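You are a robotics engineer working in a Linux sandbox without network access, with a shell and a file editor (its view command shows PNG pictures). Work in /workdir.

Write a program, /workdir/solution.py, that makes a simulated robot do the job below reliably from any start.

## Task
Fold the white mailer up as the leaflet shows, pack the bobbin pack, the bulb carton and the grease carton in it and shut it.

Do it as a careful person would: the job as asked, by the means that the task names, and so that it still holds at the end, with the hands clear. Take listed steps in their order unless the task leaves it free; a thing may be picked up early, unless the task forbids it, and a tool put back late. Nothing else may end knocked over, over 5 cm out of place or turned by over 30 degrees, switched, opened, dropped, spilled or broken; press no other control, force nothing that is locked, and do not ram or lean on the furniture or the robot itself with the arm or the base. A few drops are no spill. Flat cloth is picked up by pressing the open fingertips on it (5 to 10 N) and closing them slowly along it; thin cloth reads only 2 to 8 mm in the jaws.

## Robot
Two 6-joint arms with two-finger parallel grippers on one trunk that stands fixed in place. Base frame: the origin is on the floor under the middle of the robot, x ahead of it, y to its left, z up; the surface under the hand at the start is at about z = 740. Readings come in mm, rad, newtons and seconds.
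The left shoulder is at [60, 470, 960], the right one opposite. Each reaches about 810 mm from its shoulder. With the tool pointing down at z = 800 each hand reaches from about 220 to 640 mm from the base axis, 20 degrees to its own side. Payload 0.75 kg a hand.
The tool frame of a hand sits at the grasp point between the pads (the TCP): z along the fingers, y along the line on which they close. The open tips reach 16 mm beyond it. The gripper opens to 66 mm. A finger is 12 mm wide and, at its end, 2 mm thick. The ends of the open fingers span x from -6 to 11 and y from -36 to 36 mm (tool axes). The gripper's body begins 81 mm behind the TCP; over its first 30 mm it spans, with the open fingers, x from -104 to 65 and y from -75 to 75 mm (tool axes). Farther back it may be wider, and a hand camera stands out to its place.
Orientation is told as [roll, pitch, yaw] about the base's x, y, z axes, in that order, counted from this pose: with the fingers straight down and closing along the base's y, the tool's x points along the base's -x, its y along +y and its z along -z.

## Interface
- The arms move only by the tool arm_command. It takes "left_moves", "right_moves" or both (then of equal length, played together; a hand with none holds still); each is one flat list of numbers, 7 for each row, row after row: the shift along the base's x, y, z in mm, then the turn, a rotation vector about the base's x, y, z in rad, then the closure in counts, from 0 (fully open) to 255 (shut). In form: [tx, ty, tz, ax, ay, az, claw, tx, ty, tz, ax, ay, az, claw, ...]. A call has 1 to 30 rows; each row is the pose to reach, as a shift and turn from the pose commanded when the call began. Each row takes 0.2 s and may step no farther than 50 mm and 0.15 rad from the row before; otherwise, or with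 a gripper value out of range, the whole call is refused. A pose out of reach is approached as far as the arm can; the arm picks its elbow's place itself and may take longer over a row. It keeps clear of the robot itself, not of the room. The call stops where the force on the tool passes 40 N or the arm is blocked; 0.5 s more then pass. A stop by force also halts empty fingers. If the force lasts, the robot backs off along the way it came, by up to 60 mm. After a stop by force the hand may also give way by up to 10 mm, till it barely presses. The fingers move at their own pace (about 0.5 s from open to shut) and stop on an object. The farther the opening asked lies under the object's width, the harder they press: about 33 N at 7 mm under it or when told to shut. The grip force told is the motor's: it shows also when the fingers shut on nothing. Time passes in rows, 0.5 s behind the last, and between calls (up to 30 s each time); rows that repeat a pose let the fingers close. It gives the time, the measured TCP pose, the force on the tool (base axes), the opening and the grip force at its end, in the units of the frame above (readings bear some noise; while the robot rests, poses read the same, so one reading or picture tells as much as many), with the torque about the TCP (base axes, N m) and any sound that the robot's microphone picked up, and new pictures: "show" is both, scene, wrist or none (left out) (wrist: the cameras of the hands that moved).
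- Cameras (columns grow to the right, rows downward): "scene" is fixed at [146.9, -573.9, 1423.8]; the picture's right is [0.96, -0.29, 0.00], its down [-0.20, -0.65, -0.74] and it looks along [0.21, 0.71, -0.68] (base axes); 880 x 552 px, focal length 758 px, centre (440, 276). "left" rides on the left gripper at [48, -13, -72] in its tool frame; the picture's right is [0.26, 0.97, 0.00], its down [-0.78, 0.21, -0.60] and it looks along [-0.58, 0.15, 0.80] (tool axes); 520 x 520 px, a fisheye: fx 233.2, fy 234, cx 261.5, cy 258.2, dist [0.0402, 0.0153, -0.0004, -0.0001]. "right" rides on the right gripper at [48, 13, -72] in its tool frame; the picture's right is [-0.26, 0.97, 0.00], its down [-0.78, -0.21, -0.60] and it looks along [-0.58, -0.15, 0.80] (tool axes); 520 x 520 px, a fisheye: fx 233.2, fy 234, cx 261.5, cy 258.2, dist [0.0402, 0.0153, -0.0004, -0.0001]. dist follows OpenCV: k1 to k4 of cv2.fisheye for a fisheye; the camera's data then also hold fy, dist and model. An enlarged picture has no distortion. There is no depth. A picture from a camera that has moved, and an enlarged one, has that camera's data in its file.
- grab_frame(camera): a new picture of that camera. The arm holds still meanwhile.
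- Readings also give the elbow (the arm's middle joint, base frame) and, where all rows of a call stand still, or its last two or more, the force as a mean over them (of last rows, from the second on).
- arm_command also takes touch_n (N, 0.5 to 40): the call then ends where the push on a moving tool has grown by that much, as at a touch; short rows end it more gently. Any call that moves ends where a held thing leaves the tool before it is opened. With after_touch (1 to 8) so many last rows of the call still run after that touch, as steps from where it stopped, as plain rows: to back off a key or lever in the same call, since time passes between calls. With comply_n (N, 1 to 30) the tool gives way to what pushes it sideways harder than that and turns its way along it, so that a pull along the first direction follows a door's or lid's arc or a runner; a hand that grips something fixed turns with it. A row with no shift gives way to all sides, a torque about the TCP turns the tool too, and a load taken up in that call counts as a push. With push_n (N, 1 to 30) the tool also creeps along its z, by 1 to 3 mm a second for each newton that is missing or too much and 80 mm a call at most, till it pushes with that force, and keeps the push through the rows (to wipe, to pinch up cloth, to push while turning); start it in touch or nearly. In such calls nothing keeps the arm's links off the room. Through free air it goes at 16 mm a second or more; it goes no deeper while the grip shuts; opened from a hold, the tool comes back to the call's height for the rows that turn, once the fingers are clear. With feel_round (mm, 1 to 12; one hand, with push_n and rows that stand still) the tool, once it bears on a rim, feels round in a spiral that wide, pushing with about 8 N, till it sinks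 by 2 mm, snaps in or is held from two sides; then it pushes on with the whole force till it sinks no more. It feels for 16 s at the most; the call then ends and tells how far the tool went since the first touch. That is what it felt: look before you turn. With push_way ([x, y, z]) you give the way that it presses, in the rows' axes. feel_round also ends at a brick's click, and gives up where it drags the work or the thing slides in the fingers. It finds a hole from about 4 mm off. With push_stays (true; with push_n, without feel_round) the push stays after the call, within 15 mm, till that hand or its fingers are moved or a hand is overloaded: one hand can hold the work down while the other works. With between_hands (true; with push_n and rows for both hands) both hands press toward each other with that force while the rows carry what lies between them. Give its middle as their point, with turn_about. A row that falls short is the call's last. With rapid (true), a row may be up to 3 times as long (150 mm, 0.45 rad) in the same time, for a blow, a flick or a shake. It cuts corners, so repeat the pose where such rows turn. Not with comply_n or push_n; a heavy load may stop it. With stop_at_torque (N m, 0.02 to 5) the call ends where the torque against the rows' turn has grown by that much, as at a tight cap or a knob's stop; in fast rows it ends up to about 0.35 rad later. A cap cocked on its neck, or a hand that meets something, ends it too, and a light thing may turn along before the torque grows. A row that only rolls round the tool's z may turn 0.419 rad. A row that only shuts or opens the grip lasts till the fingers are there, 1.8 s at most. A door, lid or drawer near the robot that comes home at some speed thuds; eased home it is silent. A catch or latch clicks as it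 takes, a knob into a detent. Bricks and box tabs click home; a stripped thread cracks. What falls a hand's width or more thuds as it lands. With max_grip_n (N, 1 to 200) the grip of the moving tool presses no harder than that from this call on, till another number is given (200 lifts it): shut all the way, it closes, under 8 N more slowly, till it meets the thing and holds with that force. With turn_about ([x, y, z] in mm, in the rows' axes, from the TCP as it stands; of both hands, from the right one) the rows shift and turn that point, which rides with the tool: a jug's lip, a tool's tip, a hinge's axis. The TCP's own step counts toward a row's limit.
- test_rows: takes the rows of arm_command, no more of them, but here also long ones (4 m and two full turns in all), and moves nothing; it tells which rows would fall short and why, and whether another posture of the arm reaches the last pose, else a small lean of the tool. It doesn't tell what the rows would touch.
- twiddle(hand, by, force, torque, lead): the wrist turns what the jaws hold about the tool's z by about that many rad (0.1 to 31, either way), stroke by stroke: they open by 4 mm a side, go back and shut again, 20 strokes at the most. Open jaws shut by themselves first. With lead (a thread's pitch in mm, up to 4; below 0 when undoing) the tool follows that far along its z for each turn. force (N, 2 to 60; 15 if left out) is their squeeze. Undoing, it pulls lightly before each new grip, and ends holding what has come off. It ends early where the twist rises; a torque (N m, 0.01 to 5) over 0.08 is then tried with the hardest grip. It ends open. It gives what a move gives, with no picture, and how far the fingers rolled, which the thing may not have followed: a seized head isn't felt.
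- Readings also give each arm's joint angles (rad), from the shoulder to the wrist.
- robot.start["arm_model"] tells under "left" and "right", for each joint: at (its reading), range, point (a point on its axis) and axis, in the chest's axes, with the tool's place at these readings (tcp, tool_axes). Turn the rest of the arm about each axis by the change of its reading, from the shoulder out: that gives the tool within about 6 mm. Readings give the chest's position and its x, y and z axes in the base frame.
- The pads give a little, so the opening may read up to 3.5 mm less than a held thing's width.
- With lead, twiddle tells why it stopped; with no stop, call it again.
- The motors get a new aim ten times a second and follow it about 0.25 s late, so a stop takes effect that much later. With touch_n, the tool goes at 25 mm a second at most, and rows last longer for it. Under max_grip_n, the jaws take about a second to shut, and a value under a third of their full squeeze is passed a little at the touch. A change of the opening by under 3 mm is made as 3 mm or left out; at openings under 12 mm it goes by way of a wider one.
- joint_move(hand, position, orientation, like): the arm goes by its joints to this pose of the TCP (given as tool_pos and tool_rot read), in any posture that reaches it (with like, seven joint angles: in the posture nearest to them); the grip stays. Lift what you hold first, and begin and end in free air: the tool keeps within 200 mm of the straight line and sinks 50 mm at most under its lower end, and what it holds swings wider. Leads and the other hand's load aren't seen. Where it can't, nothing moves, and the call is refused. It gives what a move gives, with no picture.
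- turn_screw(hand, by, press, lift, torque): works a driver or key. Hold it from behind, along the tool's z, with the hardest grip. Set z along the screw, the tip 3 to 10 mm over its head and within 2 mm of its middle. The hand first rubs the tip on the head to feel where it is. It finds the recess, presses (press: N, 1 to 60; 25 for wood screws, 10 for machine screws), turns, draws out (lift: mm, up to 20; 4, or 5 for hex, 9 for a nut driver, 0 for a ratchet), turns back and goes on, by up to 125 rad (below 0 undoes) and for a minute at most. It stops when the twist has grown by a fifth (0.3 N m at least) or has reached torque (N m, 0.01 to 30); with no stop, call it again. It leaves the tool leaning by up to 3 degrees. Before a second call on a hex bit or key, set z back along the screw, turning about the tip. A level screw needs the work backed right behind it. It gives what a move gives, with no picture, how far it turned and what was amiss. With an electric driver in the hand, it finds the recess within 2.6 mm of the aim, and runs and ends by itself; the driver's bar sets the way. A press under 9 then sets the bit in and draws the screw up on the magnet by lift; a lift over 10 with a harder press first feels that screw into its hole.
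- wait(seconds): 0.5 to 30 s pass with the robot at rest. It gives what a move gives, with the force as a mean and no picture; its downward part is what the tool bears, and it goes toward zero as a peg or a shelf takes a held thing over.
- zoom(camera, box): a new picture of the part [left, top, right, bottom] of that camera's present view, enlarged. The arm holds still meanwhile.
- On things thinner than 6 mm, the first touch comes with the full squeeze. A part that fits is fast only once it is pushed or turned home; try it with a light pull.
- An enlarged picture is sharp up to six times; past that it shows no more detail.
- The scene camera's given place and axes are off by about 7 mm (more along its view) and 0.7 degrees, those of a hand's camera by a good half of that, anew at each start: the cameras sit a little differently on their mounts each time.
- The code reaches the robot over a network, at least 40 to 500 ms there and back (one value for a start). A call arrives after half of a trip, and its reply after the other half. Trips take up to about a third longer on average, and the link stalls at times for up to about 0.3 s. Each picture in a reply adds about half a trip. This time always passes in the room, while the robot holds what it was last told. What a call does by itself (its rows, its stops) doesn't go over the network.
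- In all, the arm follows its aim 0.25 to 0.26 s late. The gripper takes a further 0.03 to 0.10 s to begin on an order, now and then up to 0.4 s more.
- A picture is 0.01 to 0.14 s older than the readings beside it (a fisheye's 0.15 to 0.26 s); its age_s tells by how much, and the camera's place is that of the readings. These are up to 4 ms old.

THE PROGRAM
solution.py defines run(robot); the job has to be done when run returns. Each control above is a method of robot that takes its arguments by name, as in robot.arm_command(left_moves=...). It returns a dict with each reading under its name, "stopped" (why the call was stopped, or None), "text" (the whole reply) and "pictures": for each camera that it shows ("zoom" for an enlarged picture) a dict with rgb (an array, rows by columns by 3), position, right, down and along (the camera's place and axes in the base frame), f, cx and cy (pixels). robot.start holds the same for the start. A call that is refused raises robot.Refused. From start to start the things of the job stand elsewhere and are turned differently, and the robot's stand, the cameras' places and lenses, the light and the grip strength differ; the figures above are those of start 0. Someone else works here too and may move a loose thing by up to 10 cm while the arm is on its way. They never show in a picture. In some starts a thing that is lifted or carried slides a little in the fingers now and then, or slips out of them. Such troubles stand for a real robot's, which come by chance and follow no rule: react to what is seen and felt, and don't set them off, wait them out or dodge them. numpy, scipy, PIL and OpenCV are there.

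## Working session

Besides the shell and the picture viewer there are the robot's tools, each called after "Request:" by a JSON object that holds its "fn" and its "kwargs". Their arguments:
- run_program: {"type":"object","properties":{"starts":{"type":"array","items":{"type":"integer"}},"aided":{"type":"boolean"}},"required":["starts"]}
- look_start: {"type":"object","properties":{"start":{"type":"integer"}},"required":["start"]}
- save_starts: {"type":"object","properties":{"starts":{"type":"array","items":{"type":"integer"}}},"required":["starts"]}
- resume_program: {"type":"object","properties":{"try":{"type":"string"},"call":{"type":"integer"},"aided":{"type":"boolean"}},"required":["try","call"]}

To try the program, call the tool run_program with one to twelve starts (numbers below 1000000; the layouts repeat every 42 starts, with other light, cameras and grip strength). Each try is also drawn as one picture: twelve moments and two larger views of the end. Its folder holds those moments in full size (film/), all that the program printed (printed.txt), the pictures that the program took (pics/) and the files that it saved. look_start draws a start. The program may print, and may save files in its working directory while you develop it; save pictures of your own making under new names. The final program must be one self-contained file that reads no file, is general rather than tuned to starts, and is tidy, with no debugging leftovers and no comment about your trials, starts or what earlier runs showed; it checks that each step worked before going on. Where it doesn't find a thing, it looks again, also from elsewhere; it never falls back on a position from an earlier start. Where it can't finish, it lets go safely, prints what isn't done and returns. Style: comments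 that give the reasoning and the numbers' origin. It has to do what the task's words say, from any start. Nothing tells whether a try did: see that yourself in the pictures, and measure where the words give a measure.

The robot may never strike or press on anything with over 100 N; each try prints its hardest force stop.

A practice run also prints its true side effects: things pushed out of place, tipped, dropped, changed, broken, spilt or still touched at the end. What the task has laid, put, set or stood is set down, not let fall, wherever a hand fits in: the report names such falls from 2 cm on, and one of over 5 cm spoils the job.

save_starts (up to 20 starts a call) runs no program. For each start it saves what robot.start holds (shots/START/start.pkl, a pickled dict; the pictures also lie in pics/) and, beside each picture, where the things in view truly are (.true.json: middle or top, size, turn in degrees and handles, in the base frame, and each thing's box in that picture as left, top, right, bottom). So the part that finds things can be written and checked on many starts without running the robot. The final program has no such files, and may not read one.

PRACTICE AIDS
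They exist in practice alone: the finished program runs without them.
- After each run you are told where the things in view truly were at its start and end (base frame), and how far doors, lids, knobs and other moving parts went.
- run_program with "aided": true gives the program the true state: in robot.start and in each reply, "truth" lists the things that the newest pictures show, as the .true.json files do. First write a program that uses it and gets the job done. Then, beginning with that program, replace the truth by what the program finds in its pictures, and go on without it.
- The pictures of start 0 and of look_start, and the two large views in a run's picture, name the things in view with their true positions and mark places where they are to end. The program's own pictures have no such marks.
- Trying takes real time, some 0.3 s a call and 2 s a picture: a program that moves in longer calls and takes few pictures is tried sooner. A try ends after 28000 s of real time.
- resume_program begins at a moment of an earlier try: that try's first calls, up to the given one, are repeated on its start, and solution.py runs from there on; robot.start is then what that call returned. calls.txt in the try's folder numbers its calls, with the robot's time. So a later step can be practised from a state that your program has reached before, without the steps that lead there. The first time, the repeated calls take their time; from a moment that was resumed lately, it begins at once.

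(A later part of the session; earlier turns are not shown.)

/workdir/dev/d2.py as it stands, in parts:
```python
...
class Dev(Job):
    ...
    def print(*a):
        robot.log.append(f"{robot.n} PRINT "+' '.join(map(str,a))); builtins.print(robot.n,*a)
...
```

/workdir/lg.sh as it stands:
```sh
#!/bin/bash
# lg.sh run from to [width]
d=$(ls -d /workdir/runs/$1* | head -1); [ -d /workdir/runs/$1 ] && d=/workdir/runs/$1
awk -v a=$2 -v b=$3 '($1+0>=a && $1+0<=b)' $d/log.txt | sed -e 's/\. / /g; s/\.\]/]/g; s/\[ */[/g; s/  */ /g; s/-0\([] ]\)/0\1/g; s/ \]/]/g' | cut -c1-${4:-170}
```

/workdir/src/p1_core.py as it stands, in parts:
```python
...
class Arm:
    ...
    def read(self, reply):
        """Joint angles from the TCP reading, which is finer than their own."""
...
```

```bash
cd /workdir && for s in 19 40 41 8 12 29; do echo "== $s"; grep -oE "(BOB|BUL|GRE):[-0-9:]+" runs/095_start$s/log.txt | tr '\n' ' '; echo; grep -E "SEE" runs/095_start$s/log.txt | python3 -c "
import sys,re
for l in sys.stdin:
    m=re.search(r'err \[([^\]]*)\](.*)',l); v=[float(x) for x in m.group(1).split()]
    if max(abs(v[0]),abs(v[1]))>4 or abs(v[2])>2.5: print('   ',l.strip()[:150])
"; done; ./lg.sh 095_start8 215 245 | cut -c1-170
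```

```text
== 19
BOB:5:2:30 BOB:1:3:32 BOB:1:1:14 BOB:1:0:11 BUL:44:5:37 BUL:44:5:23 BUL:45:5:16 GRE:-40:2:39 GRE:-42:3:22 GRE:-46:3:13 BOB:3:2:15 BUL:45:7:19 GRE:-46:2:17 GRE:-46:2:14 BOB:2:3:12 BUL:45:8:16 BOB:3:-0:13 BUL:45:5:16 GRE:-49:1:13 BUL:48:8:16 GRE:-52:1:13 BUL:51:8:16 
== 40
BOB:3:6:31 BOB:3:4:14 BOB:3:4:11 BUL:45:1:30 BUL:43:-1:29 BUL:42:4:35 BUL:44:-1:30 BUL:44:3:34 BUL:44:3:18 GRE:-39:2:34 GRE:-43:4:35 GRE:-40:4:34 GRE:-41:5:19 GRE:-44:5:13 BOB:4:4:14 BOB:3:5:11 BOB:3:2:11 GRE:-44:2:13 BUL:44:-0:16 GRE:-47:2:13 BUL:48:1:16 
    568 SEE fold_wing err [-0.1 -5.  -0.3] wL82/87
    600 SEE tuck err [3.4 4.8 0.2] wL83/87
== 41
BOB:3:3:33 BOB:2:1:11 BUL:46:7:39 BUL:46:5:36 BUL:40:6:38 BUL:43:6:39 BUL:45:8:20 BUL:47:8:16 GRE:-42:3:32 GRE:-42:5:35 GRE:-41:2:28 GRE:-42:5:38 GRE:-43:6:35 GRE:-42:3:15 BOB:10:3:11 GRE:-45:3:13 BUL:50:9:16 
== 8
BOB:2:3:33 BOB:4:4:13 BUL:41:2:37 BUL:44:4:21 BUL:46:5:16 GRE:-40:5:26 GRE:-43:9:33 GRE:-44:7:29 GRE:-43:10:16 GRE:-44:9:13 BOB:4:2:12 BUL:45:3:17 GRE:-45:6:13 BUL:49:3:16 GRE:-48:7:13 
== 12
BOB:3:8:31 BOB:2:5:30 BOB:1:7:12 BUL:41:5:36 BUL:42:5:39 BUL:45:6:22 BUL:47:6:16 GRE:-40:4:31 GRE:-43:7:36 GRE:-40:7:33 GRE:-44:9:20 GRE:-45:9:13 BUL:50:1:16 BOB:1:7:17 BUL:49:2:22 GRE:-45:10:19 BOB:1:7:12 BUL:49:1:16 GRE:-45:9:13 GRE:-45:10:16 GRE:-46:8:13 BOB:2:4:12 BUL:50:-2:16 GRE:-48:8:13 BUL:54:1:16 BUL:56:-1:16 GRE:-51:9:13 
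== 29
BOB:2:6:32 BOB:3:3:31 BOB:1:5:15 BOB:1:5:11 BUL:43:6:37 BUL:43:6:20 BUL:46:6:16 GRE:-40:5:34 GRE:-45:6:19 BOB:5:5:11 GRE:-46:7:13 BUL:46:4:16 BOB:4:3:11 BUL:50:5:16 GRE:-49:7:13 
    618 SEE tuck err [ 4.   5.3 -0.1]
215 hold l[25.2 -78 2.5] g66 F[0 -1 15] [1 0 -1] t0 back40 wL52
216 nip_front_wall l[25.1 -76.1 2.9] g61 F[2 0 16] [0 0 -1] t0 back40 wL52
217 nip_front_wall l[18 -68.6 7.6] g7 F[-4 -5 4] [-15 6 -2] t0 front4 back39 wL52
218 nip_front_wall l[18 -70.3 5.2] g0 F[-9 -11 4] [-15 6 -2] t0 front4 back39 wL52
219 nip_front_wall l[25.8 -72.9 26] g64 F[-1 -3 8] [2 -2 -2] t0 front4 back39 wL52
220 nip_front_wall l[25.1 -90.3 44.4] g66 F[7 7 -4] [3 -2 -2] t0 front4 back39 wL52
220 SEE nip_front_wall err [-1.5 -0.2 0.7] 
223 nip_front_wall l[23.6 -77.9 59.9] g66 F[-1 -2 -3] [2 0 -1] t0 front4 back39 wL52
223 SEE nip_front_wall err [-1.3 -0.2 0.7] 
226 hold l[23.9 -78.2 16.3] g66 F[1 3 3] [1 0 -1] t0 front4 back39 wL52
227 hold l[24.5 -78.7 2.6] g66 F[2 2 19] [1 -1 -1] t0 front4 back39 wL52
228 hold l[24.5 -78.8 2.5] g66 F[0 -1 17] [1 -1 -1] t0 front4 back39 wL52
229 nip_front_wall l[24.6 -76.3 2.6] g60 F[-2 -3 18] [1 -1 -1] t0 front4 back39 wL52
230 nip_front_wall l[24.3 -70.8 20.6] g54 F[-7 -10 20] [1 -1 -1] t0 front45 back39 wL52
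231 nip_front_wall l[24.4 -70.4 21.6] g52 F[-9 -12 21] [1 -1 -1] t0 front48 back39 wL52
232 nip_front_wall l[26.4 -74.4 25.8] g64 F[0 -2 11] [26 -10 -2] t13 front13 back40 oL2 wL52 oR2
233 nip_front_wall l[25.2 -88.4 43.9] g66 F[7 7 -4] [28 -10 -2] t0 front17 back39 wL52
234 nip_front_wall l[24.2 -89.9 44.8] g66 F[8 7 -4] [28 -10 -2] t0 front17 back39 wL52
234 SEE nip_front_wall err [-1.1 0 0.4] 
236 PRINT Trying again: the mailer has moved.
237 get_clear l[20.6 -118.8 105.3] g66 F[-1 0 -4] [1 0 0] t0 front17 back39 wL52
238 get_clear r[212 -7.3 128.4] g66 F[-6 7 -4] [1 0 0] t0 front17 back39 wL52
239 lookout l[-135.6 -147.2 302.6] g4 F[1 0 -4] [1 0 0] t0 front17 back39 wL52
240 lookout l[-140.3 -147.4 310.7] g0 F[2 0 -3] [1 0 0] t0 front17 back39 wL52
241 lookout r[216.7 -99.1 299.8] g5 F[1 0 -5] [1 0 0] t0 front17 back39 wL52
242 lookout r[216.7 -104.9 312.5] g0 F[4 0 -4] [1 0 0] t0 front17 back39 wL51
244 FIND bobbin pack [244.5 -173.4 105.4] err [3.5 1.6] local [299.2 -154.4 8]
244 FIND grease carton [365.4 -157.1 135.2] err [2.4 1.9] local [269.2 -35.1 10]
244 FIND bulb carton [486.3 -174.3 103.7] err [3.3 3.7] local [274.1 86.3 13]
238 SEE review err [-2.4 1 0.5] 
245 drag r[136.9 -14.4 79.1] g58 F[6 -5 2] [2 -1 0] t0 front17 back39 wL51
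```

View /workdir/runs/095_start19/film.png

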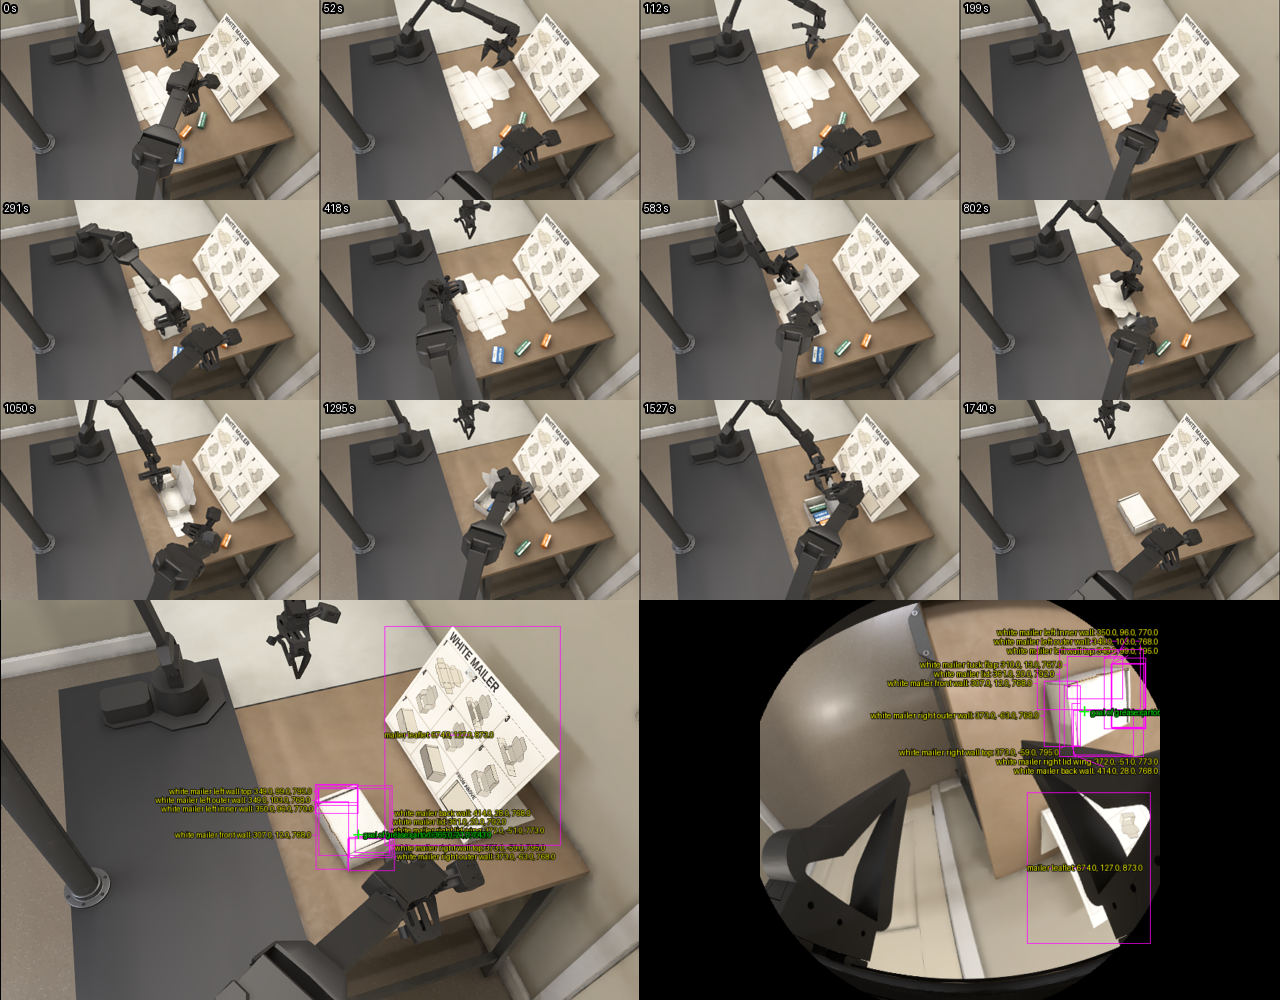

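```bash
cd /workdir && grep -E "(BOB|BUL|GRE):|==" runs/095_start12/log.txt | sed -E 's/front[0-9]+ back[0-9]+//; s/(fe|be|o|t|i)[LR][0-9]+ ?//g' | tail -32 | cut -c1-170; for s in 19 40 41 8 12 29; do echo "== $s"; grep -E "FIND" runs/095_start$s/log.txt | cut -c1-75 | tr '\n' '|' | sed 's/FIND//g; s/ carton//g; s/ pack//g; s/  */ /g'; echo; done
```

```text
312 == 7 the right ears
337 == 8 the right side wall
380 == 9 the left side wall
433 == 10 packing the bobbin pack
465 put r[ 3.   6.  31.2] g46 F[-0.  2.  3.] [-1. -1.  1.] t0  BOB:3:8:31
466 put r[ 2.4  3.1 30.6] g46 F[-9. 15. -5.] [-1. -1.  1.] t0  BOB:2:5:30
467 put r[ 1.7  5.7 12. ] g46 F[  7. -12.   3.] [-1. -1.  1.] t0  BOB:1:7:12
469 == 11 packing the bulb carton
479 put r[40.7  3.3 37.4] g25 F[-2.  1.  4.] [-1.  0.  1.] t0  BUL:41:5:36
480 put r[41.7  3.5 41. ] g25 F[-7. 14. -4.] [-1.  0.  1.] t0  BUL:42:5:39
481 put r[44.4  4.  24. ] g25 F[-1.  1.  3.] [-1.  0.  1.] t0  BUL:45:6:22
482 put r[39.2  5.4 94.3] g32 F[-1.  1. -6.] [-1.  0.  1.] t0  BUL:47:6:16
483 == 12 packing the grease carton
494 put r[-40.2   1.7  33. ] g27 F[  6. -10.   2.] [-1. -0.  0.] t0  GRE:-40:4:31
495 put r[-43.1   5.   37.7] g27 F[-7. 11. -4.] [-1. -0.  0.] t0  GRE:-43:7:36
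497 put r[-39.7   3.9  35.4] g27 F[-5.  8. -2.] [-1. -0.  0.] t0  GRE:-40:7:33
498 put r[-43.7   7.6  21.9] g27 F[  7. -13.   3.] [-1. -0.  0.] t0  GRE:-44:9:20
499 put r[-34.8   5.1  92.2] g34 F[-1. -1. -5.] [ 0. -0. -1.] t0  GRE:-45:9:13
500 == 13 the lid's right wing
506 grab r[ 30.7 -57.5  38.5] g2 F[ 2. -9.  1.] [-2. -0. -0.] t0  BUL:50:1:16
507 carry r[ 30.8 -56.4  43.5] g2 F[-4. 11. -7.] [-1. -0.  1.] t0  BOB:1:7:17 BUL:49:2:22 GRE:-45:10:19
508 carry r[ 30.9 -59.4  38.4] g2 F[-2.  2.  3.] [-5.  2.  1.] t0  BOB:1:7:12 BUL:49:1:16 GRE:-45:9:13
535 == 14 the lid's left wing
558 == 15 creasing the tuck flap
568 carry r[ 31.9 -56.5  40.5] g2 F[-4.  3. -8.] [-2.  2.  1.] t0  wL89 wR93 GRE:-45:10:16
569 carry r[ 32.5 -57.2  38.5] g2 F[ 5. -6.  4.] [-2.  1. -0.] t0  wL89 wR93 GRE:-46:8:13
587 prefold r[ 44.4 -27.5 148.4] g2 F[ 1. -3. -1.] [3. 1. 1.] t0  lid28 flap56 wL89 wR90 BOB:2:4:12 BUL:50:-2:16
591 == 16 shutting the lid
604 tuck l[-12.   58.9  42.4] g0 F[-2.  1.  3.] r[-12.8 -31.6  95.5] g34 F[-10.   2.   0.] [-1.  5. -0.] t0  lid58 flap105 wL89 wR90 GRE:-48:8:13
607 tuck l[-13.1  53.5  33.6] g0 F[-4. -0.  4.] r[ -8.7 -31.   82.8] g29 F[-1. -2.  5.] [-6.  3.  2.] t0  lid61 flap131 wL89 wR90 BUL:54:1:16
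609 tuck l[-10.3  57.5  45.6] g0 F[ 8. 10. -6.] r[-12.1 -41.5  76.6] g34 F[ 1. -1. -3.] [-6.  6.  2.] t0  lid69 flap103 wL89 wR90 BUL:56:-1:16
612 shut r[ -9.6 -50.9  73.4] g47 F[ 2. -3.  4.] [-8.  3.  2.] t0  lid81 flap98 wL89 wR89 GRE:-51:9:13
== 19
54 bobbin [ 301.1 -167.5 155.8] err [-0.9 2.5] local [358.4 -11|54 grease [463.9 -40.5 145.5] err [-0.1 2.5] local [260.7 169.|54 bulb [368.9 -75.3 125.7] err [-1.1 2.7] local [279.3 71.4 |461 bobbin [367.5 59.5 125.4] err [-1.5 1.5] local [ 3.1 1.5 1|483 bulb [396.3 25.3 124.1] err [-1.7 0.3] local [46.3 5.4 1|499 grease [342.7 97.7 124.2] err [-2.3 1.7] local [-41.9 1|
== 40
51 bobbin [ 302. -164.2 24.7] err [-1. -1.2] local [-151.4 -2|51 grease [ 423.9 -123.3 115.6] err [-1.1 -0.3] local [ -23.7 |51 bulb [ 467. -200.5 117.5] err [-1. -0.5] local [ 2.1 -3|478 bobbin [367.9 57.8 124. ] err [ 0.9 -0.2] local [ 2.9 4.2 1|497 bulb [389.4 22.8 122.3] err [-0.6 0.8] local [45.9 3.1 1|513 grease [342. 96.8 123.1] err [-1. 0.8] local [-42. 5|
== 41
52 bobbin [521.3 -60.8 170.9] err [-2.7 3.2] local [147.1 217.7 |52 grease [ 600.6 -134.3 10. ] err [-0.4 2.7] local [218.2 2|52 bulb [ 441.4 -168.6 154.4] err [-1.6 3.4] local [257. 139|445 bobbin [ 350.7 -214.1 -0.5] err [-0.3 1.9] local [ 218.3 -|464 bobbin [369.7 59.9 125. ] err [-2.3 2.9] local [ 5.7 2.8 1|489 bulb [399.8 28.6 124.1] err [-2.2 2.6] local [48.4 8.3 1|497 grease [ 416.4 -127.3 18.3] err [-1.6 2.7] local [185.6 |520 grease [345.8 97.8 125.3] err [-3.2 2.8] local [-36.2 3|
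== 8
50 bobbin [435. -58.3 12.6] err [2. 2.7] local [251.5 108.8 |50 grease [ 356.2 -114.2 153.2] err [2.2 1.8] local [302.8 27|50 bulb [ 486.3 -174.6 104.1] err [3.3 3.4] local [370.7 153.4|244 bobbin [ 244.5 -173.4 105.4] err [3.5 1.6] local [ 299.2 -15|244 grease [ 365.4 -157.1 135.2] err [2.4 1.9] local [269.2 -3|244 bulb [ 486.3 -174.3 103.7] err [3.3 3.7] local [274.1 86.|491 bobbin [371.3 56.1 124.3] err [1.3 1.1] local [ 4.4 2.2 11.|505 bulb [393. 23.1 125.2] err [0. 2.1] local [45.4 2.1 16.|523 grease [352.2 103.6 124.1] err [6.2 5.6] local [-42.7 6.9|
== 12
51 bobbin [462. -33. 123.5] err [1. 3.] local [ 229.3 -149.2 |51 grease [ 365.8 -139.5 59.9] err [2.8 2.5] local [ 197.7 -2|51 bulb [ 544.9 -154.4 114. ] err [1.9 4.6] local [ 361.9 -214|469 bobbin [372.8 61.1 124.3] err [0.8 2.1] local [ 3.1 4.6 11.|483 bulb [397. 21.7 123.6] err [1. 2.7] local [48.8 2.5 16.|500 grease [349. 102. 124.8] err [0. 4.] local [-42.2 7.8 |
== 29
55 bobbin [335.4 -93.2 100.5] err [ 1.4 -0.2] local [196.4 246.7 |55 grease [ 284.4 -186.3 6.9] err [ 1.4 -1.3] local [272.5 3|55 bulb [ 461.2 -123. 145.8] err [1.2 1. ] local [ 85.3 313.8|495 bobbin [368.5 60. 124. ] err [1.5 0. ] local [ 1. 4.4 11.|517 bulb [392.1 26.4 122.7] err [1.1 1.4] local [43.4 4.7 16.|533 grease [342.2 103.3 123. ] err [0.2 1.3] local [-45.6 6. |
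```

```bash
cd /workdir && for d in runs/09[2-5]_start*; do python3 - $d <<'EOF'
import sys,re,itertools
d=sys.argv[1]
try: L=open(d+'/log.txt').read().split('\n')
except: sys.exit()
seq=[]
for l in L:
    w=l.split()
    if len(w)>1 and w[1] in('pick','put','haul','pack'): seq.append((w[1], int(w[0]), re.search(r' g(\d+)',l).group(1)))
out=[]
for k,g in itertools.groupby(seq,key=lambda s:s[0]):
    g=list(g)
    if k=='pick': out.append('P'+str(sum(1 for a,b in zip(g,g[1:]) if b[1]-a[1]>1)))
    elif k=='put': out.append('u')
    elif k=='haul': out.append('H')
    else: out.append('k')
print(d[5:],''.join(out), [l.split('PRINT')[1][:60] for l in L if 'Trying' in l])
EOF
done
```

```text
092_start0  [' Trying again: the mailer does not look as it should.', ' Trying again: the mailer does not look as it should.', ' Trying again: the mailer does not look as it should.']
092_start2 P1u [' Trying again: the mailer does not look as it should.', ' Trying again: the mailer does not look as it should.', ' Trying again: the mailer does not look as it should.']
092_start4 P1u [" Trying again: the left arm's joints do not allow the pose a", " Trying again: the left arm's joints do not allow the pose a", " Trying again: the left arm's joints do not allow the pose a"]
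093_start0 kP1ukP1ukP1u [' Trying again: the lid panel stands at 69 degrees only.']
093_start1 P1uP1ukP1uHP1ukP1ukP1u [' Trying again: the right wing panel stands at 2 degrees only', ' Trying again: the lid panel stands at 69 degrees only.']
093_start2 P1ukP1uP1ukP1ukP1u [' Trying again: the mailer does not look as it should.', ' Trying again: the lid panel stands at 58 degrees only.', ' Trying again: the lid panel stands at 55 degrees only.', ' Trying again: the lid panel stands at 55 degrees only.']
093_start38 P1uP1uHP1u [' Trying again: the mailer does not look as it should.', ' Trying again: the mailer does not look as it should.', ' Trying again: the mailer does not look as it should.']
093_start4 P1uP1uP1ukP1ukP1ukP1u []
093_start7 P1ukP1ukP1ukP1u []
094_start10 P1uP1ukP1ukP0kP1ukP1u [' Trying again: the tuck flap is not between the fingers.']
094_start19  [' Trying again: a move was refused (row 3 steps farther than ', ' Trying again: a move was refused (row 7 steps farther than ', ' Trying again: a move was refused (row 5 steps farther than ']
094_start3 P1uP1ukP1uHkP1ukP1u [' Trying again: a move was cut short (stopped in row 1 (left ', " Trying again: the side wall's tabs have not clicked."]
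094_start31 P1uP1ukP1ukP1ukP1u [' Trying again: the mailer does not look as it should.']
094_start36 P1ukP1ukP1uHkP1u []
094_start38 P1uP2uHP1ukP1uP1ukP1uP1ukP1u []
095_start12 P1ukP1kP0kP1ukP1ukP1u []
095_start19 P1uP1ukP1ukP1ukP1u []
095_start29 P1ukP1ukP1ukP1u []
095_start40 P1ukP1ukP1ukP1u []
095_start41 P1ukP0kP1ukP1uHkP1u []
095_start8 P1uP1ukP1ukP1ukP1u [' Trying again: the mailer has moved.']
```

```bash
cd /workdir && f(){ grep -E "^[0-9]+ (pick|put|pack|FIND|==|lookout|haul)" runs/$1/log.txt | sed -E 's/front[0-9]+ back[0-9]+//; s/(fe|be|o|t|i)[LR][0-9]+ ?//g; s/F\[[^]]*\]//' | awk -v a=$2 -v b=$3 '$1>=a && $1<=b' | cut -c1-120; }; f 095_start12 433 462; echo; f 095_start41 430 452; echo; grep -n "packing the bulb" runs/094_start10/log.txt; f 094_start10 505 530; grep "truly" -r runs/094_start10/*.txt | head -2 | cut -c1-400
```

```text
433 == 10 packing the bobbin pack
434 pack r[ 32.1 -35.  143.6] g48  [4. 0. 1.] t0  
435 pack r[ 3.3  2.9 93.6] g66  [4. 0. 1.] t0  
437 pick r[ 103.7 -162.1   76.1] g66  [-1. -0.  1.] t0  
438 pick r[ 159.8 -240.8   68.8] g66  [-1. -0.  1.] t0  
440 pick r[ 158.1 -241.3   26.6] g66  [-1. -0.  1.] t0  
441 pick r[ 157.7 -243.5   27.1] g66  [-1. -0.  1.] t0  
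442 pick r[ 159.9 -243.5   14.8] g66  [-1. -0.  1.] t0  
443 pick r[ 161.4 -241.8    2.7] g19  [-1. -0.  1.] t0  
444 pick r[ 156.6 -245.7   67.3] g66  [-1. -0.  1.] t0  
445 pack r[ 53.9 -96.9 134.6] g66  [-1. -0.  1.] t0  
446 pack r[ 2.5  4.9 92.9] g66  [-1. -0.  1.] t0  
448 pick r[  91.  -148.8  111.3] g66  [-1.  0.  1.] t0  
449 pick r[ 158.3 -242.1   68.8] g66  [-1.  0.  1.] t0  
451 pack r[ 56.2 -95.9 134.7] g66  [-1.  0.  1.] t0  
452 pack r[ 0.3  4.5 91.8] g66  [-1.  0.  1.] t0  
454 pick r[ 116.9 -127.   105.2] g66  [-1. -1.  1.] t0  
455 pick r[ 179.6 -184.9   70.6] g66  [-1. -1.  1.] t0  
457 pick r[ 180.  -185.8   24.4] g66  [-1. -1.  1.] t0  
458 pick r[ 181.6 -184.5   26.5] g66  [-1. -1.  1.] t0  
459 pick r[ 180.6 -186.1   27.2] g66  [-1. -1.  1.] t0  
460 pick r[ 179.9 -184.4    9.6] g66  [-1. -1.  1.] t0  
461 pick r[ 180.7 -185.4    8.5] g46  [-1. -1.  1.] t0  
462 pick r[ 179.2 -185.5   21.8] g46  [-1. -1.  1.] t0  

430 == 10 packing the bobbin pack
431 pack r[ 34.  -34.6 141. ] g48  [4. 2. 0.] t0  
432 pack r[-0.3  2.9 93.8] g63  [4. 2. 0.] t0  
434 pick r[ 142.8 -181.4   76.4] g63  [-0.  0. -0.] t0  
435 pick r[ 182.9 -230.9   67.2] g63  [-0.  0. -0.] t0  
437 lookout l[-199.3   59.3  312.6] g0  [-0.  0. -0.] t0  
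438 lookout r[ 102.9 -156.2  280.8] g9  [-0.  0. -0.] t0  
439 lookout r[  94.1 -144.9  309.5] g0  [-0.  0. -0.] t0  
442 lookout r[  93.7 -144.9  310.9] g0  [-0.  0. -0.] t0  
443 lookout l[-202.9   58.1  308. ] g0  [-0.  0. -0.] t0  
445 FIND bobbin pack [ 350.7 -214.1   -0.5] err [-0.3  1.9] local [ 218.3 -169.9    8. ]
448 pack r[ 41.5 -77.3 232.7] g37  [-0.  0. -0.] t0  
449 pack r[ 3.5  3.4 91.7] g65  [-0.  0. -0.] t0  
451 pick r[ 172.6 -137.2   91.3] g65  [-0.  0. -0.] t0  
452 pick r[ 215.9 -167.7   69.7] g65  [-0.  0. -0.] t0  

422:470 == 11 packing the bulb carton
505 pack r[37.3  2.6 97.1] g66  [-2.  1. -1.] t0  
507 pick r[ 125.1 -127.6   99. ] g66  [-2.  1. -1.] t0  
508 pick r[ 166.3 -166.7   71.9] g66  [-2.  1. -1.] t0  
510 pick r[ 167.3 -167.2   33.1] g52  [-2.  1. -1.] t0  
511 pick r[ 165.4 -163.6   37. ] g52  [-2.  1. -1.] t0  
512 pick r[ 166.2 -168.6   33.6] g52  [-2.  1. -1.] t0  
513 pick r[ 165.2 -164.9   36.4] g52  [-2.  1. -1.] t0  
514 pick r[ 167.6 -168.5   35.3] g52  [-2.  1. -1.] t0  
515 pick r[ 166.9 -165.6   12.3] g52  [-2.  1. -1.] t0  
516 pick r[ 166.8 -168.9   11.7] g25  [-2.  1. -1.] t0  
517 pick r[ 167.7 -163.7   24.8] g25  [-2.  1. -1.] t0  
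518 put r[ 49.1 -47.9 135.7] g25  [-2.  1. -1.] t0  
519 put r[38.1  1.2 86. ] g25  [-2.  1. -1.] t0  
520 put r[41.4  3.3 36.5] g25  [-2.  1. -1.] t0  BUL:42:4:37
521 put r[43.2  4.4 17.8] g25  [-2.  1. -1.] t0  BUL:44:5:18
522 put r[35.2  4.3 90.5] g32  [-3.  3. -1.] t0  
523 FIND bulb carton [395.6  23.8 126.8] err [-0.4  1.8] local [45.7  4.1 16. ]
523 == 12 packing the grease carton
524 pack r[-37.5   4.8  96. ] g66  [-3.  3. -1.] t0  
526 pick r[147.2 -61.1 130. ] g66  [-1. -1. -1.] t0  
527 pick r[226.3 -87.3  68.1] g66  [-1. -1. -1.] t0  
529 pick r[226.1 -84.7  29.6] g55  [-1. -1. -1.] t0  
530 pick r[226.8 -85.2   7.8] g55  [-1. -1. -1.] t0  
```

```bash
cd /workdir && ls runs/095_start12/pics | tail -62 | tr '\n' ' '; echo; sed -n '436,452p' runs/095_start12/calls.txt | cut -c1-200; grep -E "^(43[6-9]|44[0-4]) " runs/095_start12/log.txt | cut -c1-90
```

```text
492_right.json 492_right.png 500_right.json 500_right.png 503_right.json 503_right.png 506_right.json 506_right.png 510_right.json 510_right.png 523_right.json 523_right.png 525_right.json 525_right.png 527_right.json 527_right.png 537_right.json 537_right.png 539_right.json 539_right.png 542_right.json 542_right.png 555_right.json 555_right.png 558_right.json 558_right.png 571_left.json 571_left.png 572_right.json 572_right.png 580_right.json 580_right.png 589_right.json 589_right.png 594_left.json 594_left.png 595_right.json 595_right.png 603_left.json 603_left.png 613_left.json 613_left.png 618_right.json 618_right.png 632_left.json 632_left.png 633_right.json 633_right.png 648_left.json 648_left.png 649_right.json 649_right.png 653_left.json 653_left.png 654_right.json 654_right.png 658_right.json 658_right.png 679_left.json 679_left.png 680_right.json 680_right.png 
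436 1242.4 s grab_frame
437 1249.4 s arm_command
438 1253.0 s arm_command
439 1253.1 s grab_frame
440 1254.6 s arm_command
441 1255.6 s arm_command
442 1256.9 s arm_command
443 1258.7 s arm_command
444 1261.0 s arm_command
445 1268.1 s arm_command
446 1272.5 s arm_command
447 1272.7 s grab_frame
448 1279.9 s arm_command
449 1284.6 s arm_command
450 1284.7 s grab_frame
451 1292.4 s arm_command
452 1296.8 s arm_command
437 pick r[ 103.7 -162.1   76.1] g66 F[-4.  8. -3.] [-1. -0.  1.] t0 front90 back89 feL90 
438 pick r[ 159.8 -240.8   68.8] g66 F[-3.  8. -3.] [-1. -0.  1.] t0 front90 back89 feL90 
440 pick r[ 158.1 -241.3   26.6] g66 F[-0.  2.  1.] [-1. -0.  1.] t0 front90 back89 feL90 
441 pick r[ 157.7 -243.5   27.1] g66 F[-1.  9. -4.] [-1. -0.  1.] t0 front90 back89 feL90 
442 pick r[ 159.9 -243.5   14.8] g66 F[  2. -10.  20.] [-1. -0.  1.] t0 front90 back89 feL
443 pick r[ 161.4 -241.8    2.7] g19 F[ 3. -8.  4.] [-1. -0.  1.] t0 front90 back89 feL90 
444 pick r[ 156.6 -245.7   67.3] g66 F[ 1. -1. -5.] [-1. -0.  1.] t0 front90 back89 feL90 
```

```bash
cd /workdir && ls runs/095_start12/pics | grep png | tr '\n' ' ' | cut -c1-1500; echo; ls runs/095_start12/; python3 - <<'EOF'
import json,glob
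print(open('/workdir/runs/095_start12/pics/492_right.json').read()[:600])
EOF
```

```text
000_left.png 000_right.png 000_scene.png 003_left.png 004_right.png 008_left.png 009_right.png 016_left.png 021_left.png 025_left.png 029_left.png 033_left.png 039_left.png 043_left.png 052_right.png 055_right.png 057_right.png 061_right.png 064_right.png 068_right.png 070_right.png 076_right.png 092_left.png 105_left.png 107_left.png 116_left.png 120_left.png 123_left.png 127_left.png 130_left.png 133_left.png 135_left.png 139_left.png 145_right.png 147_right.png 149_right.png 153_right.png 156_right.png 160_right.png 163_right.png 168_left.png 173_left.png 174_right.png 197_left.png 198_right.png 214_left.png 215_right.png 217_right.png 225_right.png 230_left.png 231_right.png 240_left.png 241_right.png 244_left.png 245_right.png 254_left.png 255_right.png 261_left.png 262_right.png 268_left.png 269_right.png 275_right.png 283_right.png 291_left.png 292_right.png 300_left.png 301_right.png 307_left.png 308_right.png 320_left.png 321_right.png 326_right.png 334_right.png 340_left.png 341_right.png 347_left.png 348_right.png 350_left.png 351_right.png 357_left.png 358_right.png 366_left.png 367_right.png 374_left.png 375_right.png 377_left.png 378_right.png 383_left.png 384_right.png 390_left.png 403_right.png 409_right.png 437_right.png 452_left.png 458_left.png 489_right.png 492_right.png 500_right.png 503_right.png 506_right.png 510_right.png 523_right.png 525_right.png 527_right.png 537_right.png 539_right.png 542_right.png 555_right.png 558_right.png 571_left.png 572_rig

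1.pkl
10.pkl
11.pkl
12.pkl
13.pkl
14.pkl
15.pkl
16.pkl
17.pkl
2.pkl
3.pkl
4.pkl
5.pkl
6.pkl
7.pkl
8.pkl
9.pkl
calls.txt
film
film.png
log.txt
pics
printed.txt
sees.pkl
solution.py
{"position": [233.2, -214.4, 906.1], "right": [-0.474, 0.8738, -0.1087], "down": [0.8129, 0.4818, 0.3271], "along": [0.3382, 0.0666, -0.9387], "f": 233.2, "cx": 261.5, "cy": 258.2, "fy": 234.0, "dist": [0.0402, 0.0153, -0.0004, -0.0001], "model": "fisheye", "age_s": 0.176}
```

```bash
cd /workdir && python3 - <<'EOF'
from PIL import Image
d='runs/095_start12/pics/'
ims=[Image.open(d+n+'.png') for n in('492_right','503_right','510_right')]
M=Image.new('RGB',(1560,520))
for k,i in enumerate(ims): M.paste(i,(520*k,0))
M.save('tmp/m.png')
EOF
```

```text
(no output)
```

View /workdir/tmp/m.png

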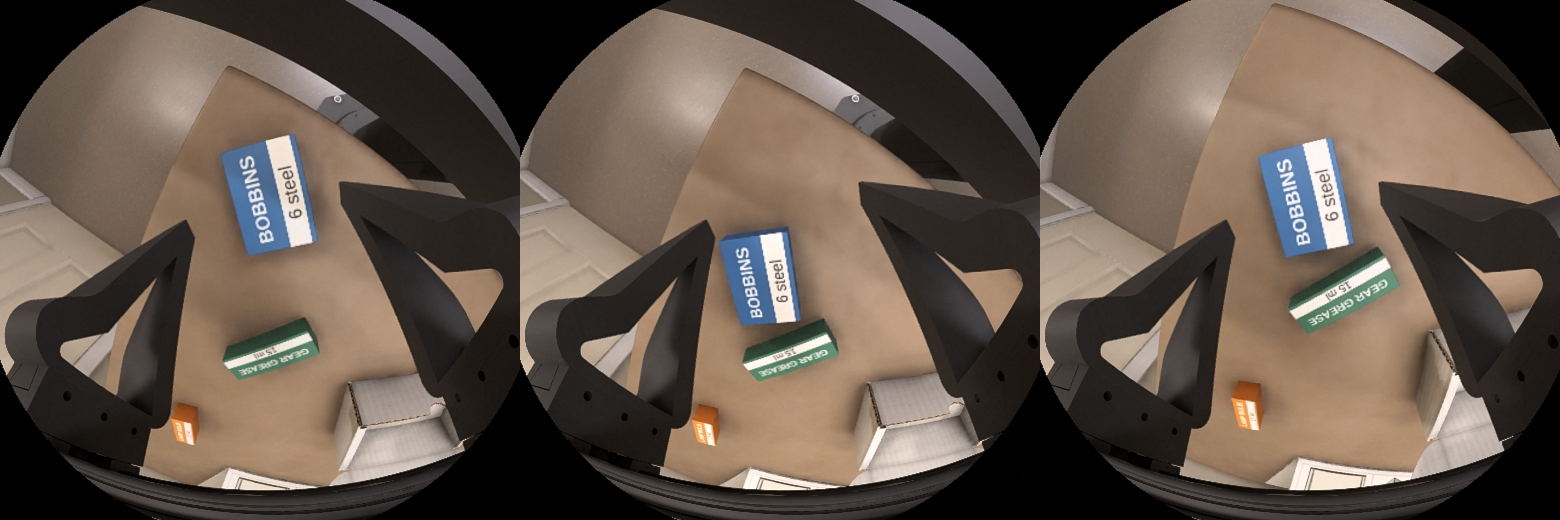

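```bash
cd /workdir && for d in runs/09[45]_start*; do python3 - $d <<'EOF'
import sys,re
d=sys.argv[1]; seen=set(); o=''
for l in open(d+'/log.txt'):
    m=re.match(r'\d+ put \w\[([^\]]*)\] g(\d+).*(BOB|BUL|GRE):(-?\d+):(-?\d+):(-?\d+)',l)
    if m and m.group(3) not in seen:
        t=[float(x) for x in m.group(1).split()]
        if t[2]<45 and t[2]>22:
            seen.add(m.group(3)); c=[int(m.group(k)) for k in(4,5,6)]
            o+=f" {m.group(3)} g{m.group(2)} "+','.join(f'{a-b:3.0f}' for a,b in zip(c,t))
print(d[5:].ljust(12),o)
EOF
done; grep -h " ! " runs/09[345]_start*/log.txt | sed -E 's/^[0-9]+ ! //' | cut -c1-70 | sort | uniq -c | sort -rn | head
```

```text
094_start10   BOB g47   0, -0, -1 BUL g25   1,  1,  0 GRE g27  -1,  1, -1
094_start19  
094_start3    BOB g46   0, -0,  0 BUL g25  -0, -0,  0 GRE g27   8, -2,  1
094_start31   BOB g46   0, -0,  1 BUL g25  -0,  3,  2 GRE g27   0,  1,  2
094_start36   BOB g46  -1,  0,  1 BUL g25  -0,  3,  0 GRE g27   3,  1,  4
094_start38   BOB g46   1, -0,  6 BUL g24   1, -3,  0 GRE g27   4,  2,  4
095_start12   BOB g46   0,  2, -0 BUL g25   0,  2, -1 GRE g27   0,  2, -2
095_start19   BOB g47   0, -2,  2 BUL g25   2,  2, -1 GRE g27   0, -2,  3
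095_start29   BOB g46  -1,  1,  2 BUL g25   0,  3, -3 GRE g27  -0,  3, -0
095_start40   BOB g46   1,  2,  2 BUL g25   1, -3,-10 GRE g27  -0, -0, -1
095_start41   BOB g46   0, -2,  2 BUL g25   2,  2, -4 GRE g27  -1,  0, -3
095_start8    BOB g46   0, -0,  2 BUL g25   0, -1, -4 GRE g27  -2,  3, -6
     32  click, click 
      1 stopped in row 3 (left hand): the held thing left the tool; the comman
      1 stopped in row 2 (left hand): the held thing left the tool; the comman
      1 stopped in row 1 (left hand): the force on the tool passed its limit a
      1   reach
```

```bash
cd /workdir && f(){ grep -E "^[0-9]+ (pick|put|pack|FIND|==|lookout|haul)" runs/$1/log.txt | sed -E 's/front[0-9]+ back[0-9]+//; s/(fe|be|o|t|i)[LR][0-9]+ ?//g' | awk -v a=$2 -v b=$3 '$1>=a && $1<=b' | cut -c1-120; }; f 095_start40 483 497; f 095_start8 512 523; grep -B1 -A1 "held thing" runs/09[345]_start*/log.txt | cut -c1-140
```

```text
484 pick r[274.1 -57.8  36.7] g52 F[ 2. -1.  3.] [ 0. -1. -0.] t0  
485 pick r[274.1 -54.1  17.7] g52 F[ 1. -7.  3.] [ 0. -1. -0.] t0  
486 pick r[273.  -54.   20.4] g25 F[1. 4. 0.] [ 0. -1. -0.] t0  
487 pick r[274.8 -57.4  28.1] g25 F[-0.  7. -5.] [ 0. -1. -0.] t0  
488 put r[ 48.  -21.6 156.5] g25 F[  7. -10.  -1.] [ 0. -1. -0.] t0  
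489 put r[38.9  4.  93.2] g25 F[ 3. -7.  1.] [ 0. -1. -0.] t0  
490 put r[43.6  3.7 40.2] g25 F[-1.  1.  4.] [ 0. -1. -0.] t0  BUL:45:1:30
491 put r[41.2  2.  38.5] g25 F[ 1.  1. -3.] [ 0. -1. -0.] t0  BUL:43:-1:29
492 put r[40.2  6.8 44.4] g25 F[-2.  4. -4.] [ 0. -1. -0.] t0  BUL:42:4:35
493 put r[42.3  1.8 39.8] g25 F[-8. 14. -4.] [ 0. -1. -0.] t0  BUL:44:-1:30
494 put r[42.5  5.4 43.9] g25 F[ 4. -9.  0.] [ 0. -1. -0.] t0  BUL:44:3:34
495 put r[43.1  5.9 27.5] g25 F[ 3. -5.  5.] [ 0. -1. -0.] t0  BUL:44:3:18
496 put r[37.1  3.6 91.3] g32 F[-0.  1. -5.] [ 0. -1. -0.] t0  
497 FIND bulb carton [389.4  22.8 122.3] err [-0.6  0.8] local [45.9  3.1 16. ]
497 == 12 packing the grease carton
512 pick r[ 177.9 -121.3   29.4] g54 F[-0.  3.  3.] [-0. -1. -1.] t0  
513 pick r[ 179.1 -123.4    9.6] g54 F[ 1. -7.  2.] [-0. -1. -1.] t0  
514 pick r[ 176.4 -120.9   12.8] g27 F[ 1.  3. -1.] [-0. -1. -1.] t0  
515 pick r[ 178.  -122.6   21.9] g27 F[-1.  1. -5.] [-0. -1. -1.] t0  
516 put r[  4.3 -31.9 143.2] g27 F[  5. -11.  -1.] [-0. -1. -1.] t0  
517 put r[-34.9   2.8  86.2] g27 F[  7. -15.   1.] [-0. -1. -1.] t0  
518 put r[-38.3   2.   31.9] g27 F[  6. -10.   3.] [-0. -1. -1.] t0  GRE:-40:5:26
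519 put r[-41.8   5.9  39.2] g27 F[-1.  3. -4.] [-0. -1. -1.] t0  GRE:-43:9:33
520 put r[-41.5   3.4  35.1] g27 F[  7. -15.   1.] [-0. -1. -1.] t0  GRE:-44:7:29
521 put r[-41.1   6.5  21.8] g27 F[  8. -14.   5.] [-0. -1. -1.] t0  GRE:-43:10:16
522 put r[-37.7   2.3  85.3] g34 F[-1.  1. -5.] [-0. -1. -1.] t0  GRE:-44:9:13
523 FIND grease carton [352.2 103.6 124.1] err [6.2 5.6] local [-42.7   6.9  13. ]
523 == 13 the lid's right wing
runs/095_start19/log.txt-224 nip_front_wall l[ 23.8 -71.1  20.5] g53 F[-4. -4. 19.] [1. 0. 1.] t0 front44 back40 wL50
runs/095_start19/log.txt:225 ! stopped in row 3 (left hand): the held thing left the tool; the commanded pose is now the   
runs/095_start19/log.txt-225 nip_front_wall l[ 20.5 -68.6  12.5] g0 F[-6. -7.  2.] [ 6. -1.  1.] t0 front19 back40 wL50
--
runs/095_start40/log.txt-224 nip_front_wall l[ 23.4 -69.1  22. ] g55 F[-8. -8. 22.] [ 0. -0. -0.] t0 front46 back36 wL52
runs/095_start40/log.txt:225 ! stopped in row 2 (left hand): the held thing left the tool; the commanded pose is now the   
runs/095_start40/log.txt-225 nip_front_wall l[ 21.1 -68.7  10.8] g0 F[-7. -7.  1.] [ 2. -0. -1.] t0 front15 back36 wL52
```

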